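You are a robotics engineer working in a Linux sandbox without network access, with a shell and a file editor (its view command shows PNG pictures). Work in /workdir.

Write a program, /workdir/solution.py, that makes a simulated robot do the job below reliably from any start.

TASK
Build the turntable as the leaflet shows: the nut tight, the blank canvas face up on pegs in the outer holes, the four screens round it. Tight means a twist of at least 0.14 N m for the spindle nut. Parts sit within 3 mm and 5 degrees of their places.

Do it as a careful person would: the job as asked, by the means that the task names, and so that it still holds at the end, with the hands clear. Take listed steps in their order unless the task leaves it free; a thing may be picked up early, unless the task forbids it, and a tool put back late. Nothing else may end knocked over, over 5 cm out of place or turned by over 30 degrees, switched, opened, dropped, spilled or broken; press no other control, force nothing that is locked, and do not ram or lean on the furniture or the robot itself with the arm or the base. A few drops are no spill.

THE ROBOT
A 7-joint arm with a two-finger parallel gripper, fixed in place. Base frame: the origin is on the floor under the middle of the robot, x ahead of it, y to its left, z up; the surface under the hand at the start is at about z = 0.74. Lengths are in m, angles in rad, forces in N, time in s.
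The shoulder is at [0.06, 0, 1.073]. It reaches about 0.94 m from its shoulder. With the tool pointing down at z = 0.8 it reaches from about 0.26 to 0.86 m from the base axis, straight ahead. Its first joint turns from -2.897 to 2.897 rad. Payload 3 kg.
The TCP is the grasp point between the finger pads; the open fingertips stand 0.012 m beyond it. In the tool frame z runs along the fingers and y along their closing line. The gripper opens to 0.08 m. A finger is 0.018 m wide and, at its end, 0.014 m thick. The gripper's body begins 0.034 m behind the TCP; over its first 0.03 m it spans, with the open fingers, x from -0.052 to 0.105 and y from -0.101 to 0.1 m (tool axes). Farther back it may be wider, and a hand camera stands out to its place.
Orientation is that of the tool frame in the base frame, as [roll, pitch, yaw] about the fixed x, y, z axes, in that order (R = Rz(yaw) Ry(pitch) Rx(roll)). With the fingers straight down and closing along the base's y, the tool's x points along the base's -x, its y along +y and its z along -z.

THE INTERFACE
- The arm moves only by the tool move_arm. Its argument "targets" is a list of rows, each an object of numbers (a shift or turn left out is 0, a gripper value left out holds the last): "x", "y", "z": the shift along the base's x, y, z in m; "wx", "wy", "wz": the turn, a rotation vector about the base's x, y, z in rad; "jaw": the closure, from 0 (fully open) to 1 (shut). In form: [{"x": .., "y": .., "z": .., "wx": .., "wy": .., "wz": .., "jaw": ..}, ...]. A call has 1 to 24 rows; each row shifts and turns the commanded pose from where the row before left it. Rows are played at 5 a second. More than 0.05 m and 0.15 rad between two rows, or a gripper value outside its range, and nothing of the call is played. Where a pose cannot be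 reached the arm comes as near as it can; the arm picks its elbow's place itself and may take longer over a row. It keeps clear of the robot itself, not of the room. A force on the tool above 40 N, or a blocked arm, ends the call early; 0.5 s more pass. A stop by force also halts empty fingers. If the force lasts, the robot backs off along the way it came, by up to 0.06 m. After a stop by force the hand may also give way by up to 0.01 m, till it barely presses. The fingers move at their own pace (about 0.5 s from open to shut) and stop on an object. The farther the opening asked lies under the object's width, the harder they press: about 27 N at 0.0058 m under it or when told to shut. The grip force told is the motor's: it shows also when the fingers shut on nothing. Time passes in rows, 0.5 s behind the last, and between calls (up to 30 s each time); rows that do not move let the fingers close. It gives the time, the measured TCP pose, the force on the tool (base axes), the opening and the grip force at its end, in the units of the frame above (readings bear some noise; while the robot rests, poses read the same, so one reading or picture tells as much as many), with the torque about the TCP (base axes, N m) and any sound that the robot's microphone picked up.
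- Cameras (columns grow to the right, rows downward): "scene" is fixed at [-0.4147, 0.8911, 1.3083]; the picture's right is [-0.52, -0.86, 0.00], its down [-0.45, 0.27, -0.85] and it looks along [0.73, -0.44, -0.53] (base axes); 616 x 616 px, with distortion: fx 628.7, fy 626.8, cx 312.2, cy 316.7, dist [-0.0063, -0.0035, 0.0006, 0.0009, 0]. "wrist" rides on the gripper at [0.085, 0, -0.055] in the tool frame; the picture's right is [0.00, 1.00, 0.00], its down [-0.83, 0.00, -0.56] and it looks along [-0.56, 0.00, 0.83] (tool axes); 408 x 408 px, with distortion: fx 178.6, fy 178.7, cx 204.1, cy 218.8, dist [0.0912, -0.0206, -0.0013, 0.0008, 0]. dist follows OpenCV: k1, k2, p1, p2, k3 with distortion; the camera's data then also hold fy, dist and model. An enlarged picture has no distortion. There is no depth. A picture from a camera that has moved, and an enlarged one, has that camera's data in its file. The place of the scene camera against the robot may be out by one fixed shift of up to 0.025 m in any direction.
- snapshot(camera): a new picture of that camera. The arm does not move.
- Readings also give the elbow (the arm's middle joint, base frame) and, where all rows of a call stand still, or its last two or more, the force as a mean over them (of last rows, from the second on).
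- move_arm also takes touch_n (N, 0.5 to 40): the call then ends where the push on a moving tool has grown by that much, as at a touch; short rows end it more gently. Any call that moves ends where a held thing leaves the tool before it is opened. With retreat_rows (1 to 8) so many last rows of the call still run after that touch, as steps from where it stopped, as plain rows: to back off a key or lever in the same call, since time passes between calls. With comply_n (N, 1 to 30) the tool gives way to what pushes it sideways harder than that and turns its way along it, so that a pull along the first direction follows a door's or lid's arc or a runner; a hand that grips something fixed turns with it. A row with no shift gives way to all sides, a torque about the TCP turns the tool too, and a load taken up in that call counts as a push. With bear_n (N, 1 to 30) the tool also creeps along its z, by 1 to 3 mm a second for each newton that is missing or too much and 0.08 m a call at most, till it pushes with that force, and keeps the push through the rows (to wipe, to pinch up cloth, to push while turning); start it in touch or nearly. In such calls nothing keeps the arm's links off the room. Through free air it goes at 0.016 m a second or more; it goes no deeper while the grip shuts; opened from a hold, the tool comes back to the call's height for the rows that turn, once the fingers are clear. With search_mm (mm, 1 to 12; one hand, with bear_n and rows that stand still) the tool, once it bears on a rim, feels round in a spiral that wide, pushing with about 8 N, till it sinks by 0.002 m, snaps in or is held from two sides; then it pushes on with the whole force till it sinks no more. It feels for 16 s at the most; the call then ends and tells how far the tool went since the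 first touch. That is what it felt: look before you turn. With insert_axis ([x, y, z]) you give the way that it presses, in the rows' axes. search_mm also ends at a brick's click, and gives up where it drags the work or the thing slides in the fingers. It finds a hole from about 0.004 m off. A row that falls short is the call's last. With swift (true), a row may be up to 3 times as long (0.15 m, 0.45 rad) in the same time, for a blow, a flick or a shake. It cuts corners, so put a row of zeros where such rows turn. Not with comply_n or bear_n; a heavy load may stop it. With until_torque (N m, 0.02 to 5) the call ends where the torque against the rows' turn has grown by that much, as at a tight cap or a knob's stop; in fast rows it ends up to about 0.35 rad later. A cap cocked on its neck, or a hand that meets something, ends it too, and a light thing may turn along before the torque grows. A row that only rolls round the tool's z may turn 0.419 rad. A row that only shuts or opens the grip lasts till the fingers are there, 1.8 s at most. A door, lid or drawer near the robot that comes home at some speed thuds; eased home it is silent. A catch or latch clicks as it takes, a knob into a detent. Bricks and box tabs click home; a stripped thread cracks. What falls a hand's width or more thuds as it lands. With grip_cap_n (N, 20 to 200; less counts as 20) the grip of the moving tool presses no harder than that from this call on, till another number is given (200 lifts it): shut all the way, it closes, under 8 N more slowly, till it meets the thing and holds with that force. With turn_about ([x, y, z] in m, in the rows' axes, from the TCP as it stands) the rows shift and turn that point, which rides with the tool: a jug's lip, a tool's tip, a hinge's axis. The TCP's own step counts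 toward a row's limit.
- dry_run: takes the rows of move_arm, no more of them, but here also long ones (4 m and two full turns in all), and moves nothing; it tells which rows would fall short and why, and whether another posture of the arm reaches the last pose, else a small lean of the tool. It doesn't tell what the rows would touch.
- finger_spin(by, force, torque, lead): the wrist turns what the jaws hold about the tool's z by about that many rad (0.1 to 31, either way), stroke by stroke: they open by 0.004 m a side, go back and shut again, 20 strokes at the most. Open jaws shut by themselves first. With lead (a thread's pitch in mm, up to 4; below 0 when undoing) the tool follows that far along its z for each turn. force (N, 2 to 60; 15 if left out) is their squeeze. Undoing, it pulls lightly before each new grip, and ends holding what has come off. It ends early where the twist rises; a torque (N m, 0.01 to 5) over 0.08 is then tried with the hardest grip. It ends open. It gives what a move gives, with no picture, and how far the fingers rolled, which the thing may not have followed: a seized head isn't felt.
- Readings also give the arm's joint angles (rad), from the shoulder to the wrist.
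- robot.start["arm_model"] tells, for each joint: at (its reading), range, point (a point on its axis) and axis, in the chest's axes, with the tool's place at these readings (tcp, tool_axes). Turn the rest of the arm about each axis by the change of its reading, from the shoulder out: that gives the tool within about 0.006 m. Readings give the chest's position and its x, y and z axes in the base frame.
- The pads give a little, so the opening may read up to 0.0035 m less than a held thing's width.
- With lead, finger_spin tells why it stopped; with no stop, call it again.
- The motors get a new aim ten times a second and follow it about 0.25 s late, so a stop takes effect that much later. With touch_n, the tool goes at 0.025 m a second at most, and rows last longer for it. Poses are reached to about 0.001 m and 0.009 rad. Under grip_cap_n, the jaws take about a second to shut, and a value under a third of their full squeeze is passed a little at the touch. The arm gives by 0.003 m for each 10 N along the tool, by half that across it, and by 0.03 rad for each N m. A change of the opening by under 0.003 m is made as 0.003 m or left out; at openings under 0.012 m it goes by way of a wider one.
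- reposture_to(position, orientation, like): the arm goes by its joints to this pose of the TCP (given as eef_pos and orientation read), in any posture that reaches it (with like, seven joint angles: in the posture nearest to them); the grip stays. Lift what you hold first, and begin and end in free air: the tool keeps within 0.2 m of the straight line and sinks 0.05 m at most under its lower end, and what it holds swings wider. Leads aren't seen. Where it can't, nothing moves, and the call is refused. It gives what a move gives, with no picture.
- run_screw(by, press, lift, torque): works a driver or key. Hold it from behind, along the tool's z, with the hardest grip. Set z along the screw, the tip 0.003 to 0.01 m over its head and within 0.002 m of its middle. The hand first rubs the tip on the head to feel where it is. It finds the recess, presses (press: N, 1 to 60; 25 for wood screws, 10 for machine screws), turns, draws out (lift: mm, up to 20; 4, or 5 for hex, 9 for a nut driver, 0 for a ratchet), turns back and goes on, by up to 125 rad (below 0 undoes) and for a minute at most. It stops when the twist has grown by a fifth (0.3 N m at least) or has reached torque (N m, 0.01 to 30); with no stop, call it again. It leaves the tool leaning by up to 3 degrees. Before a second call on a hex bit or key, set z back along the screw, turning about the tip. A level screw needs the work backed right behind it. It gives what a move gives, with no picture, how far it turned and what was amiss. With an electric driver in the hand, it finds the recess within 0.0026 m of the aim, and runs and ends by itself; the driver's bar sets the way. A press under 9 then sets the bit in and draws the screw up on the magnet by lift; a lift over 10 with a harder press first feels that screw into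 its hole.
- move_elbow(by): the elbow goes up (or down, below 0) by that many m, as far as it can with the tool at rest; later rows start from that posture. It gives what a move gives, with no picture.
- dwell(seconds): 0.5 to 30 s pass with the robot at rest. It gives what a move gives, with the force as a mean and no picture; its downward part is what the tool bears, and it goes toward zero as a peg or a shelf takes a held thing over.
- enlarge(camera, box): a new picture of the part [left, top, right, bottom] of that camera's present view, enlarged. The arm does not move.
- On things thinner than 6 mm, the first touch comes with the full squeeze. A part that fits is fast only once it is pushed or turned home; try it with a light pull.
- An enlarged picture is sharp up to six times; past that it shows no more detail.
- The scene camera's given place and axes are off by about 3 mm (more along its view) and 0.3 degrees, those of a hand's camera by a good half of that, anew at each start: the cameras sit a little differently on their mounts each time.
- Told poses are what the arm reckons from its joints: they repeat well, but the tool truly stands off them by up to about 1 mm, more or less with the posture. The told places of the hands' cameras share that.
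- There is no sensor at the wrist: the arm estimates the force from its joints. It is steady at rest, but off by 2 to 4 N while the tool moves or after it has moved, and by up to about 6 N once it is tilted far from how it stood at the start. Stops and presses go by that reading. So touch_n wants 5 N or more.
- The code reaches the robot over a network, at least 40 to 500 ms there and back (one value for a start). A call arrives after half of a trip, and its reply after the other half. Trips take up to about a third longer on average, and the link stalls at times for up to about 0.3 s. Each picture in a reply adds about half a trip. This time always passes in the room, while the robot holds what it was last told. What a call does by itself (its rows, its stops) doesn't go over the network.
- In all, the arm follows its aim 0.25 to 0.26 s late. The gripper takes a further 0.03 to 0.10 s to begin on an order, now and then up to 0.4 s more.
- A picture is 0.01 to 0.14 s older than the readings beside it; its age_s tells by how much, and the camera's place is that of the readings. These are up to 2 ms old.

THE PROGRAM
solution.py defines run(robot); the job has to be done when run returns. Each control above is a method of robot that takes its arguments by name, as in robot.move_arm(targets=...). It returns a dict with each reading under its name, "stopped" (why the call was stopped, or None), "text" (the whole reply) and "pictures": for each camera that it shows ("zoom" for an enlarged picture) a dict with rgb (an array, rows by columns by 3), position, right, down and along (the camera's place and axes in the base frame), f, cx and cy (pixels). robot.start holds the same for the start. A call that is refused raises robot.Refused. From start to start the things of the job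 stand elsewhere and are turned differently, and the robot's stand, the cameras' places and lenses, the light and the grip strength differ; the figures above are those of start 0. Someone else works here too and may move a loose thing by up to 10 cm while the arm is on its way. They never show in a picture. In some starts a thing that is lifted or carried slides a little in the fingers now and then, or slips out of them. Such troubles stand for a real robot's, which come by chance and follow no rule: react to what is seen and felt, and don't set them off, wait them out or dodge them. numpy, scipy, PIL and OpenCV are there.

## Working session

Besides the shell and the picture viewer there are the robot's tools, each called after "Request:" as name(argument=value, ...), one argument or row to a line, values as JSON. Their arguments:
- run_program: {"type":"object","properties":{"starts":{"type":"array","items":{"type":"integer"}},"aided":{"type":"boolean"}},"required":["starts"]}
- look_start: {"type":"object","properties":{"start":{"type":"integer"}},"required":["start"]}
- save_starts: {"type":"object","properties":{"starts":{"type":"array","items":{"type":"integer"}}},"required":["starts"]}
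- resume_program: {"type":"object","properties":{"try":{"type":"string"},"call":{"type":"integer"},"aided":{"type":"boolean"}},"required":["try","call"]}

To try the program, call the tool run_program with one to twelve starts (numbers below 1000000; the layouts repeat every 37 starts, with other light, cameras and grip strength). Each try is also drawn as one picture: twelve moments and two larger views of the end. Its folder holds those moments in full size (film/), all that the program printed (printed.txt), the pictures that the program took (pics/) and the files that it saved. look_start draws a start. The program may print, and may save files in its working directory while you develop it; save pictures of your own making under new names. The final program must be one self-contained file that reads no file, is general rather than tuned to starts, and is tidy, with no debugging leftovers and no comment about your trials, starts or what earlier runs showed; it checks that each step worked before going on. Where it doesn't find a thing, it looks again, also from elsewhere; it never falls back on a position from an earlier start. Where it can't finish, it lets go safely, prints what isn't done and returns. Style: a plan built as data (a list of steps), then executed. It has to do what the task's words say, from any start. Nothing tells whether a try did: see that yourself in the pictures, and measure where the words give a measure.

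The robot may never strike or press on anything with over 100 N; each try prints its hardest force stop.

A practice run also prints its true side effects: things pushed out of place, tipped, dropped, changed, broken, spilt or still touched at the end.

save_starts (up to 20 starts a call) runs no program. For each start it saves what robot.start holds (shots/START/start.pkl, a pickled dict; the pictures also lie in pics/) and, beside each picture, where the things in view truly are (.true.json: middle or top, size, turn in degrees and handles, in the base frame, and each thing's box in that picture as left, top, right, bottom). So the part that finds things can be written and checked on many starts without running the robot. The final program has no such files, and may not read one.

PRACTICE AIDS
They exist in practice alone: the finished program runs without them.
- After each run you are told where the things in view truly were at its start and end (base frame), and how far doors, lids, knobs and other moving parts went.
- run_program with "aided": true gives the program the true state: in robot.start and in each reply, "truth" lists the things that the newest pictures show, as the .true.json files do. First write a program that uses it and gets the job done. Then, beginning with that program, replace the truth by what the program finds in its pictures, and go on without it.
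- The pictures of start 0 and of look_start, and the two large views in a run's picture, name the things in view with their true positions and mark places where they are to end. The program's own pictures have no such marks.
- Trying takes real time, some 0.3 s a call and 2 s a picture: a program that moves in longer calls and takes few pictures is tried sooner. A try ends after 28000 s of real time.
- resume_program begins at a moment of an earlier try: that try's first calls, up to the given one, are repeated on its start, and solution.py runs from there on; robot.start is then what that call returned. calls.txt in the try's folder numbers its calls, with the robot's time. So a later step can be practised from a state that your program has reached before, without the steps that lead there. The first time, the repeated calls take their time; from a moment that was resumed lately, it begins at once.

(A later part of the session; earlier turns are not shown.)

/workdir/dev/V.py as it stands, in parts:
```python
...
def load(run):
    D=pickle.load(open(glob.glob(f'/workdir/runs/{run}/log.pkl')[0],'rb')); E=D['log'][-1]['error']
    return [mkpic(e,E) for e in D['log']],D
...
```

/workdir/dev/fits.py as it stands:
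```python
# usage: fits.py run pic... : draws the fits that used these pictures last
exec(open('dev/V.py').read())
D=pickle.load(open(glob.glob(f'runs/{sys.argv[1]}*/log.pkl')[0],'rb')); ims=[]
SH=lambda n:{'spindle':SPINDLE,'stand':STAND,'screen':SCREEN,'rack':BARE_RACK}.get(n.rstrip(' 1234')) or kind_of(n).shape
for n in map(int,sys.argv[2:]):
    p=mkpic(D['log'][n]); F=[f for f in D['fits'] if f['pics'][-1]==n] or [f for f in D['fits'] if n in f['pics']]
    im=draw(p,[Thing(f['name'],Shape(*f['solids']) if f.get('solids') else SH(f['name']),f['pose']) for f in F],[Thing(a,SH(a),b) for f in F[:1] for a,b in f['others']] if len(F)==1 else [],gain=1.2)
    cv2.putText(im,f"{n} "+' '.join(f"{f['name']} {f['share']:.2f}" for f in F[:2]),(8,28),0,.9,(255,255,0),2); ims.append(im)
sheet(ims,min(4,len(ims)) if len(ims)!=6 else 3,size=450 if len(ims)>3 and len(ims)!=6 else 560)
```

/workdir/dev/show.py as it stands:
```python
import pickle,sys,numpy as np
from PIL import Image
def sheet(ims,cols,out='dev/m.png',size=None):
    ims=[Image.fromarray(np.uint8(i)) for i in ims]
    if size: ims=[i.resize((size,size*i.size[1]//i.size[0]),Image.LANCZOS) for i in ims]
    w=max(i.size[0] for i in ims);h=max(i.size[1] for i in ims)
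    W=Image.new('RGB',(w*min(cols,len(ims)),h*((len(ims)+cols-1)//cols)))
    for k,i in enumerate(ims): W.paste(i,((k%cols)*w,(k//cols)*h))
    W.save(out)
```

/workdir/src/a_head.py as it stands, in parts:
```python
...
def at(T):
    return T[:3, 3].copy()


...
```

```bash
cd /workdir && cut -c1-200 runs/025_start20/trace.txt | head -70
```

```text
 701.2 c6 take_canvas canvas p0 sh 0.86 d [-0.3  0.1  0.1] [0.  0.  0.1] at [0.1078 0.5962 0.7887] | true-est [ 0.2 -0.2  0.8] tilt 0
 703.2 c8 take_canvas canvas p1 sh 0.86 d [-0.1 -0.1  0.2] [ 0. -0. -0.] at [0.1078 0.596  0.7888] | true-est [ 0.2 -0.   0.7] tilt 0
 716.4 c13 take_canvas w 0.0116 F 41.1
 721.7 c17 see_load canvas p2 sh 0.84 d [-1.4  0.4 -5.7] [ 0.   1.8 -0. ] at [0.2725 0.4068 0.8925] | true-est [-0.6  1.2  0.6] tilt 21
 721.7 c18 aim orange arm p3 sh 0.70 d [ 0.6  0.8 -0.5] [-0.   0.   0.1] at [0.2718 0.404  0.7799] | true-est [0.2 0.  0.1] tilt 0
 724.3 c20 see_load canvas p4 sh 0.85 d [-0.2  0.  -0.4] [-0.  -0.8 -0.1] at [0.2764 0.4053 0.8619] | true-est [-0.4 -0.2  1.1] tilt 21
 724.3 c21 aim orange arm p5 sh 0.68 d [ 0.  -0.2 -0.8] [-0. -0. -0.] at [0.2719 0.4039 0.7796] | true-est [0.1 0.1 0.4] tilt 0
 728.8 c23 lower left -0.3
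 741.8 c30 sits canvas p6 sh 0.86 d [ 2.7  0.4 -1.5] [-0.2 -0.   1.7] at [0.2751 0.4043 0.8129] | true-est [-0.1 -0.4  0.6] tilt 0
 756.8 c38 nudge F [-1.1, -0.8, 2.7]
 772.3 c47 nudge F [-0.8, -0.1, 1.3]
 784.7 c54 nudge F [-1.1, 1.1, -1.2]
 801.9 c65 nudge F [-0.1, -0.1, -0.7]
 804.6 c68 sits canvas p7 sh 0.88 d [ 0.3  0.2 -1.3] [-0.1  0.1 -0.2] at [0.2727 0.4042 0.8131] | true-est [ 0.3 -0.2  0.4] tilt 0
 818.0 c75 nudge F [-0.5, 0.0, 1.9]
 835.6 c86 nudge F [-0.3, 0.2, 1.4]
 849.1 c94 nudge F [-0.9, -0.1, 3.1]
 862.8 c102 nudge F [-0.1, 0.4, 2.2]
 866.6 c106 sits canvas p8 sh 0.87 d [-0.1  0.5 -1.5] [-0.1  0.  -0.1] at [0.2722 0.4044 0.813 ] | true-est [-0.2 -0.5  0.5] tilt 0
 869.1 c112 measure_base base p12 sh 0.39 d [-0.2 -0.  -0.2] [ 0.  -0.  -0.1] at [0.273  0.4047 0.7404] | true-est [-1.  -0.7  3.1] tilt 0
 874.5 c115 find_screens rack p13 sh 0.58 d [-0.7  0.5  0.7] [-0.  0.  0.] at [-0.01    0.7142  0.7464] | true-est [-10.   10.8   0.1] tilt 1
 878.2 c118 take screen 1 p14 sh 0.89 d [ 0.3 -2.   0.1] [-1.  0.  0.] at [0.0255 0.6789 0.7464] | true-est [0.1 0.5 0.1] tilt 1
 880.2 c120 take screen 1 p15 sh 0.83 d [-0.1  0.   0.1] [-0.1 -0.   0. ] at [0.0254 0.6788 0.7465] | true-est [ 0.3  0.5 -0. ] tilt 1
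 896.1 c133 see_load screen 1 p16 sh 0.76 d [-0.2 -0.4  0.6] [-0.3 -0.1 -0. ] at [0.025  0.6797 0.7762] | true-est [-0.5 -0.1 -0.7] tilt 1
 896.1 c133 take screen 1 lean 0 cost 2.9 w 0.0029 F 41.3
 902.2 c137 see_load screen 1 p17 sh 0.88 d [-0.   0.   0.3] [ 0.   0.1 -0. ] at [0.1858 0.4932 0.8451] | true-est [ 0.3 -0.2 -0.6] tilt 0
 902.2 c139 aim base p19 sh 0.77 d [-1.5 -0.   0.4] [0.  0.  0.2] at [0.2719 0.4037 0.7409] | true-est [0.1 0.3 2.6] tilt 0
 906.5 c142 see_load screen 1 p20 sh 0.90 d [-0.   0.   0.1] [ 0.   0.1 -0. ] at [0.1845 0.4925 0.8143] | true-est [ 0.5 -0.5  0.2] tilt 0
 906.5 c144 aim base p22 sh 0.76 d [-0.1  0.   0.7] [ 0.  0. -0.] at [0.2718 0.4037 0.7412] | true-est [0.2 0.3 2.3] tilt 0
 917.8 c150 lower left -0.8
 923.7 c155 sits screen 1 p23 sh 0.68 d [-1.2 -0.5 -0.4] [ 0.2  0.3 -0.1] at [0.1831 0.4914 0.7542] | true-est [1.6 0.8 0.3] tilt 0
 928.1 c158 take screen 2 p24 sh 0.88 d [ 1.7 -4.6 -0. ] [-0.5 -0.   0.1] at [0.0057 0.7007 0.7463] | true-est [-1.4 -0.   0.2] tilt 1
 930.1 c160 take screen 2 p25 sh 0.83 d [ 0.   0.  -0.2] [0. 0. 0.] at [0.0057 0.7008 0.7462] | true-est [-1.4 -0.   0.3] tilt 1
 943.9 c170     move_arm {'stopped': 'stopped in row 5: the force on the tool passed its limit at ', 'stops so far': '1, the hardest at 40 N'} tcp [-0.027   0.6686  0.8679] F [-2.3, 0.5, -0.1] w 0.002
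 943.9 c170 !! take the hand was stopped in row 5: the force on the tool passed its limit at 40 N (the readings are from after the stop); the commanded pose is now the measured one
 946.1 c171     move_arm {'stops so far': '1, the hardest at 40 N'} tcp [-0.0274  0.6679  0.9285] F [-0.3, 0.5, -0.2] w 0.0029
 948.8 c172     reposture_to {'stops so far': '1, the hardest at 40 N'} tcp [0.0209 0.4483 1.1954] F [-2.1, 1.0, 0.4] w 0.0029
 949.7 c173     move_arm {'stops so far': '1, the hardest at 40 N'} tcp [0.0209 0.4484 1.1951] F [-2.3, 1.6, 0.4] w 0.0029
 954.5 c180     reposture_to {'stops so far': '1, the hardest at 40 N'} tcp [0.3382 0.3544 1.1946] F [-0.4, 1.5, 0.0] w 0.0029
 955.5 c181     move_arm {'stops so far': '1, the hardest at 40 N'} tcp [0.3373 0.3541 1.1951] F [-0.3, 1.0, 0.4] w 0.0029
 960.6 c188     reposture_to {'stops so far': '1, the hardest at 40 N'} tcp [0.5046 0.0697 1.1954] F [-1.7, 2.0, 1.2] w 0.0029
 961.6 c189     move_arm {'stops so far': '1, the hardest at 40 N'} tcp [0.5045 0.0702 1.1955] F [-1.6, 2.0, 1.2] w 0.0029
 966.3 c196     reposture_to {'stops so far': '1, the hardest at 40 N'} tcp [ 0.4331 -0.2523  1.1952] F [-0.3, -0.1, 0.4] w 0.0029
 967.3 c197     move_arm {'stops so far': '1, the hardest at 40 N'} tcp [ 0.433  -0.2516  1.1949] F [-0.4, -0.2, 0.3] w 0.0029
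 967.3 c203 look_over_table leaflet[0.38  0.674] holder[0.579 0.28 ] rack[-0.01   0.714] stand[0.108 0.596] screen 2[0.006 0.701] screen 3[-0.021  0.725] screen 4[-0.044  0.748]
 974.4 c204     reposture_to {'stops so far': '1, the hardest at 40 N'} tcp [0.5735 0.0909 1.0946] F [-1.0, 0.7, 1.4] w 0.0029
 976.7 c205     reposture_to {'stops so far': '1, the hardest at 40 N'} tcp [0.3914 0.4585 0.9789] F [-1.7, 0.3, 0.8] w 0.0029
 978.1 c206     move_arm {'stops so far': '1, the hardest at 40 N'} tcp [0.3925 0.4576 0.9495] F [-1.5, 0.0, 1.1] w 0.0029
 979.3 c207     move_arm {'stops so far': '1, the hardest at 40 N'} tcp [0.3919 0.4581 0.94  ] F [0.0, -0.3, 1.3] w 0.0029
 979.3 c208 see_load screen 2 p50 sh 0.66 d [-29.    0.1  73.5] [-0.3  1.1  0.1] at [0.3397 0.5094 0.7712] | true-est [-10.3 -50.4 -19.7] tilt 0
 979.3 c210 aim base p52 sh 0.69 d [-0.6  0.4  0.3] [-0. -0.  0.] at [0.2711 0.4035 0.7408] | true-est [0.9 0.5 2.7] tilt 0
 982.6 c211     move_arm {'stops so far': '1, the hardest at 40 N'} tcp [0.412 0.436 0.982] F [-1.3, 1.2, 0.1] w 0.0029
 983.7 c212     move_arm {'stops so far': '1, the hardest at 40 N'} tcp [0.413  0.4364 0.9815] F [-1.7, 1.2, -0.3] w 0.0029
 983.7 c213 see_load screen 2 p53 sh 0.75 d [-6.3 -0.4 13.7] [-0.3  4.9  0.1] at [0.3634 0.4856 0.7955] | true-est [-31.7 -28.7 -43.9] tilt 0
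 983.7 c215 aim base p55 sh 0.62 d [ 0.   0.  -0.1] [-0. -0. -0.] at [0.2711 0.4035 0.7405] | true-est [0.9 0.5 3. ] tilt 0
 986.9 c216     move_arm {'stops so far': '1, the hardest at 40 N'} tcp [0.4181 0.4303 0.9879] F [-1.8, 0.3, 0.9] w 0.0029
 988.0 c217     move_arm {'stops so far': '1, the hardest at 40 N'} tcp [0.4183 0.4304 0.9876] F [-1.2, -0.4, 0.9] w 0.0029
 989.1 c218     move_arm {'stops so far': '1, the hardest at 40 N'} tcp [0.4183 0.4302 0.9884] F [-1.5, -0.6, 0.3] w 0.0029
 992.9 c219     move_arm {'stops so far': '1, the hardest at 40 N'} tcp [0.418  0.4302 0.9327] F [-0.2, -0.5, 1.1] w 0.0029
 992.9 c219 lower left -2.4
 994.3 c220     move_arm {'stops so far': '1, the hardest at 40 N'} tcp [0.418  0.4303 0.9329] F [-0.2, -0.5, 1.9] w 0.011
 995.8 c221     move_arm {'stops so far': '1, the hardest at 40 N'} tcp [0.4183 0.4302 0.9531] F [-0.2, -0.7, 1.2] w 0.011
 997.2 c222     move_arm {'stops so far': '1, the hardest at 40 N'} tcp [0.4179 0.4299 0.9877] F [-1.8, -0.9, 1.0] w 0.011
 999.0 c223     move_arm {'stops so far': '1, the hardest at 40 N'} tcp [0.3732 0.3867 1.0278] F [-0.6, -0.3, 2.1] w 0.011
 999.0 c224 sits screen 2 p56 sh 0.26 d [ 4.4  3.8 -0.5] [ 0.5 -1.   0.8] at [0.3636 0.4948 0.754 ] | true-est [ 12.4 -20.4  26.5] tilt 15
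 999.0 c224 Traceback (most recent call last):
  File "solution.py", line 1660, in run
    try: b.set_screen()
         ~~~~~~~~~~~~^^
  File "solution.py", line 1632, in set_screen
```

```bash
cd /workdir && python dev/fits.py 025_start20 24 25 16 50 53 56 && python - <<'E'
exec(open('dev/V.py').read())
D=pickle.load(open('runs/025_start20/log.pkl','rb'))
for n in (25,26,32,44,50):
    print(n,at(D['log'][n]['tool']),[(t['centre'],t['yaw'],t['tilt']) for t in D['log'][n]['truth'] if 'screen' in t['name']])
E
sed -n '560,574p' runs/025_start20/calls.txt
```

```text
25 [-0.0281  0.6681  0.8867] [([-0.043, 0.747, 0.799], 45.0, 1), ([-0.02, 0.725, 0.799], 45.0, 1), ([0.004, 0.701, 0.799], 45.0, 1), ([0.185, 0.492, 0.807], 45.0, 0)]
26 [0.0209 0.4485 1.1953] [([-0.043, 0.747, 0.799], 45.0, 1), ([-0.02, 0.725, 0.799], 45.0, 1), ([0.017, 0.493, 1.161], 95.0, 1), ([0.185, 0.492, 0.807], 45.0, 0)]
32 [0.3372 0.3542 1.1954] [([-0.043, 0.747, 0.799], 45.0, 1), ([-0.02, 0.725, 0.799], 45.0, 1), ([0.364, 0.389, 1.161], 52.0, 1), ([0.185, 0.492, 0.807], 45.0, 0)]
44 [ 0.4331 -0.2517  1.1952] [([-0.043, 0.747, 0.799], 45.0, 1), ([-0.02, 0.725, 0.799], 45.0, 1), ([0.47, -0.276, 1.161], -34.0, 1), ([0.185, 0.492, 0.807], 45.0, 0)]
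50 [0.392  0.458  0.9404] [([-0.043, 0.747, 0.799], 45.0, 1), ([-0.02, 0.725, 0.799], 45.0, 1), ([0.361, 0.489, 0.906], 135.0, 1), ([0.185, 0.492, 0.807], 45.0, 0)]
560 930.1 s move_arm
561 930.3 s enlarge
562 931.6 s move_arm
563 932.8 s move_arm
564 934.0 s move_arm
565 935.1 s move_arm
566 936.3 s move_arm
567 938.4 s move_arm
568 939.6 s move_arm
569 940.8 s move_arm
570 942.1 s move_arm
571 943.9 s move_arm
572 946.1 s move_arm
573 948.8 s reposture_to
574 949.7 s move_arm
```

View /workdir/dev/m.png

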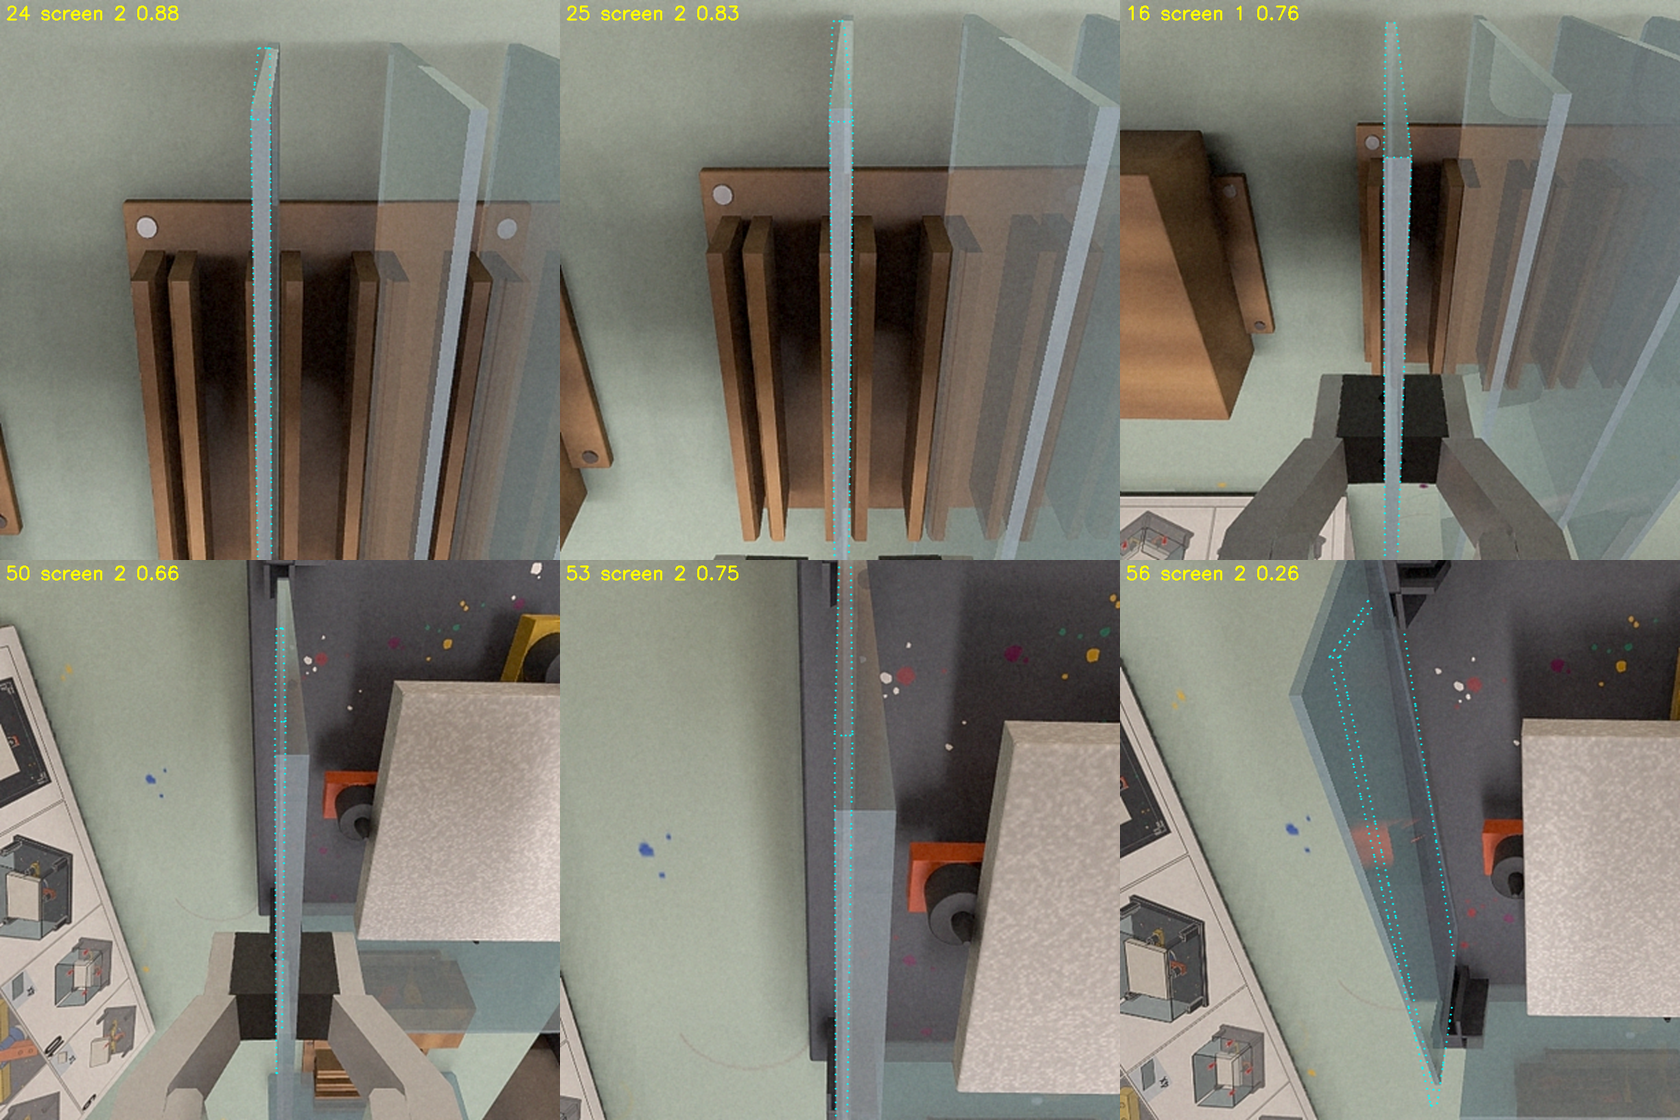

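```bash
cd /workdir; wc -l src/*.py; cat src/a_head.py src/b_shapes.py
```

```text
   91 src/a_head.py
  130 src/b_shapes.py
  181 src/c_pictures.py
  263 src/d_finding.py
  190 src/e_arm.py
  165 src/f_planning.py
  293 src/g_handling.py
  133 src/h_building.py
  146 src/i_canvas.py
   53 src/j_screens.py
   36 src/z_run.py
 1681 total
"""Builds the pouring turntable from its loose parts, guided by the wrist camera."""
import itertools
from dataclasses import dataclass, field

import cv2
import numpy as np
from scipy.spatial import ConvexHull, cKDTree
from scipy.spatial.transform import Rotation

MM = 0.001
DEG = np.pi / 180
TABLE = 0.74
UP = np.array([0.0, 0.0, 1.0])


class Trouble(Exception):
    """A step did not have the effect that it should have."""


# ---------------------------------------------------------------- poses (4 x 4 matrices)

def shift(x=0.0, y=0.0, z=0.0):
    T = np.eye(4)
    T[:3, 3] = x, y, z
    return T


def turn(x=0.0, y=0.0, z=0.0):
    T = np.eye(4)
    T[:3, :3] = cv2.Rodrigues(np.array([x, y, z], float))[0]
    return T


def from_axes(x, y, z, origin):
    T = shift(*origin)
    T[:3, :3] = Rotation.from_matrix(np.transpose([x, y, z])).as_matrix()
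    return T


def twist(six):
    return shift(*six[:3]) @ turn(*six[3:])


def untwist(T):
    return np.r_[T[:3, 3], Rotation.from_matrix(T[:3, :3]).as_rotvec()]


def inv(T):
    out = np.eye(4)
    out[:3, :3] = T[:3, :3].T
    out[:3, 3] = -T[:3, :3].T @ T[:3, 3]
    return out


def carry(T, points):
    return np.asarray(points) @ T[:3, :3].T + T[:3, 3]


def at(T):
    return T[:3, 3].copy()


def moved_to(T, point):
    out = T.copy()
    out[:3, 3] = point
    return out


def yaw_of(T):
    return np.arctan2(T[1, 0], T[0, 0])


def flat(x, y, z, yaw=0.0):
    return shift(x, y, z) @ turn(z=yaw)


def wrap(angle, period=2 * np.pi):
    return (angle + period / 2) % period - period / 2


def unit(v):
    return v / np.maximum(np.linalg.norm(v, axis=-1, keepdims=True), 1e-12)


def grid(*axes):
    return np.stack(np.meshgrid(*axes, indexing="ij"), -1).reshape(-1, len(axes))


def pointing_down(point, heading, lean=0.0):
    """The tool with its camera looking along heading; lean swings the fingers that way."""
    return flat(*point, heading) @ turn(y=np.pi - lean)


# ---------------------------------------------------------------- shapes (sizes in mm)

def box(x, y, z):
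    return grid(x, y, z) * MM


def lathe(*profile, centre=(0, 0), sides=36):
    """A convex solid of revolution from (radius, height) pairs."""
    a = np.arange(sides) * 2 * np.pi / sides
    return np.array([(centre[0] + r * c, centre[1] + r * s, z)
                     for r, z in profile for c, s in zip(np.cos(a), np.sin(a))]) * MM


def rim(radius, z, centre=(0, 0)):
    """The mouth of a hole, as a disc without thickness."""
    return lathe((radius, z - 0.01), (radius, z + 0.01), centre=centre)


def all_round(*solids):
    return [carry(turn(z=k * np.pi / 2), s) for k in range(4) for s in solids]


class Shape:
    """A union of convex solids, with points along its edges and over its skin."""

    def __init__(self, *solids, marks=(), pitch=3 * MM):
        self.planes, self.balls, edges, skin = [], [], [], []
        for n, corners in enumerate([*solids, *marks]):
            hull = ConvexHull(corners)
            edges += self._edges(hull, pitch / 3)
            if n < len(solids):
                self.planes.append(np.unique(hull.equations.round(6), axis=0))
                middle = (corners.min(0) + corners.max(0)) / 2
                self.balls.append((middle, np.linalg.norm(corners - middle, axis=1).max()))
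                skin += [self._fill(*corners[face], max(pitch, hull.area ** 0.5 / 40)) for face in hull.simplices]
        self.solids, self.corners = solids, np.concatenate(solids)
        self.points, self.runs, self.faces_a, self.faces_b = np.concatenate(edges, 1)
        self.sharp = (self.faces_a * self.faces_b).sum(1) < np.cos(25 * DEG)
        skin = np.concatenate([self.points[self.sharp], *skin])
        self.skin = skin[np.unique(np.round(skin / pitch * 1.2), axis=0, return_index=True)[1]]

    @staticmethod
    def _edges(hull, pitch):
        found, normals = [], hull.equations[:, :3]
        for face, (corners, others) in enumerate(zip(hull.simplices, hull.neighbors)):
            for k, other in enumerate(others):
                if other > face and normals[face] @ normals[other] < 0.9999:
                    a, b = hull.points[np.delete(corners, k)]
                    count = int(np.ceil(np.linalg.norm(b - a) / pitch - 0.05))
                    points = a + np.outer((np.arange(count) + 0.5) / max(count, 1), b - a)
                    found.append(np.stack(np.broadcast_arrays(points, unit(b - a), normals[face], normals[other])))
        return found

    @staticmethod
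    def _fill(a, b, c, pitch):
        steps = [np.linspace(0, 1, 2 + int(np.linalg.norm(end - a) / pitch)) for end in (b, c)]
        s = grid(*steps)
        return a + s[s.sum(1) < 1.001] @ [b - a, c - a]

    def hides(self, points, eye, shrink=0.2 * MM):
        """Which of the points lie behind or inside the shape, seen from eye (shape's frame)."""
        hidden = np.zeros(len(points), bool)
        rays = eye - points
        for planes, (middle, radius) in zip(self.planes, self.balls):
            near = np.flatnonzero(~hidden & (np.linalg.norm(np.cross(unit(rays), middle - points), axis=1) < radius))
            height = points[near] @ planes[:, :3].T + planes[:, 3] + shrink
            rate = rays[near] @ planes[:, :3].T + 1e-12
            reach = -height / rate
            enter = np.where(rate < 0, reach, 0).max(1, initial=0)
            leave = np.where(rate > 0, reach, 1).min(1, initial=1)
            hidden[near] = enter < leave
        return hidden


def finger(side):
    """The pad, tip and shank of a shut finger as the camera sees them, in the tool's frame."""
    pad, tip = box((-8.8, 8.8), (0.05, 9.5), (-5.7, 9.45)), box((-8.8, 8.8), (9.5, 14.45), (-5.7, 9.5))
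    shank = np.r_[box((-9, 9), (8, 15.5), (-5.7,)), box((-10.5, 10.5), (15, 26.5), (-23, -36))]
    return [solid * (1, side, 1) for solid in (pad, tip, shank)]


def post():
    """A corner post of the base: its core and the flared walls of its two slots."""
    walls = [np.r_[box((106.2, 118.2), (back, slot), (14, 59.3)), box((106.2, 118.2), (back, mouth), (64,))]
             for back, slot, mouth in ((118.2, 122.25, 120.4), (130.15, 126.1, 128.05))]
    return [box((118.3, 129.9), (118.3, 129.9), (14, 63.8)), *walls, *[wall[:, [1, 0, 2]] for wall in walls]]


def lug():
    foot = [(12.5, 12.5), (26, 12.5), (12.5, 26), (20.3, 20.3)]
    top = [(14.5, 14.5), (25, 14.5), (14.5, 25), (20.3, 20.3)]
    return np.array([(*p, z) for ring, z in ((foot, 14), (foot, 28), (top, 32)) for p in ring]) * MM


def bar(notch):
    """An arm of the cross, with the heights between which its middle is solid."""
    halves = [box(ends, (-11.9, 11.9), (0, 14)) for ends in ((-97, -12.5), (12.5, 97))]
    holes = [rim(4.35, 14, (x, 0)) for x in (-80, -55, 55, 80)]
    return Shape(*halves, box((-12.5, 12.5), (-11.9, 11.9), notch), marks=[*holes, rim(6.55, notch[1])])


def slab(thickness):
    """The canvas, which gets thinner in a grip."""
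    return Shape(box((-75, 75), (-75, 75), 8.5 + np.array([-0.5, 0.5]) * thickness / MM))


FINGERS = {side: Shape(*finger(side)) for side in (-1, 1)}
PALM = Shape(box((-32, 32), (-102, 102), (-125, -34)), pitch=20 * MM)
SPINDLE = Shape(lathe((6, 14), (6, 61.5), (5.1, 64)), lathe((4, 64), (4, 69.5), (3, 72)))
BASE = Shape(box((-140, 140), (-140, 140), (1, 13)), *all_round(*post()))
RING = Shape(lathe((20.9, 0), (20.9, 12)), marks=[rim(7.6, 12)])
HUB = Shape(lathe((28.9, 0), (28.9, 14)), *all_round(lug()), marks=[rim(6.4, 14)])
YELLOW, ORANGE = bar((0, 7)), bar((7, 14))
COLLAR = Shape(lathe((13.8, 0), (13.8, 9)), marks=[rim(7.5, 9)])
NUT = Shape(lathe((14.5, 4.6), (14.5, 14.2)), lathe((8, 0), (8, 4.6)), marks=[rim(4.15, 15)])
PEG = Shape(lathe((11.95, -9.9), (11.95, 10)), lathe((2.55, -23), (4.05, -19.5), (4.05, -9.9)),
            lathe((4, 10), (4, 14.4), (1.25, 24.2)))
PEG_BODY = Shape(lathe((11.95, -9.9), (11.95, 10)))
CANVAS_THICK = 17 * MM
CANVAS = slab(CANVAS_THICK)
SCREEN = Shape(np.r_[box((-116, 116), (-1.55, 1.55), (0,)), box((-112.7, 112.7), (-1.55, 1.55), (105,))])
HOLDER = Shape(box((-111, 111), (-21, 21), (0, 4)), box((-97, 97), (-12, 12), (4, 22)))
HOLDER_HOLES = grid((-81, -27, 27, 81), (0,), (22,)) * MM
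STAND = Shape(box((-65, 65), (-35, 35), (-50, 0)), pitch=6 * MM)
RACK_SLOTS = [shift(y=y * MM) for y in (-48, -16, 16, 48)]
RACK = Shape(*[carry(slot, SCREEN.corners) for slot in RACK_SLOTS], pitch=6 * MM)
BARE_RACK = Shape(box((-75, 75), (-63, 63), (-6, 0)), box((-61, 61), (-56, 56), (0, 28)), pitch=6 * MM)
LEAFLET = Shape(np.r_[box((-200, 200), (0, 180), (0,)), box((-200, 200), (150,), (260,))], pitch=9 * MM)
```

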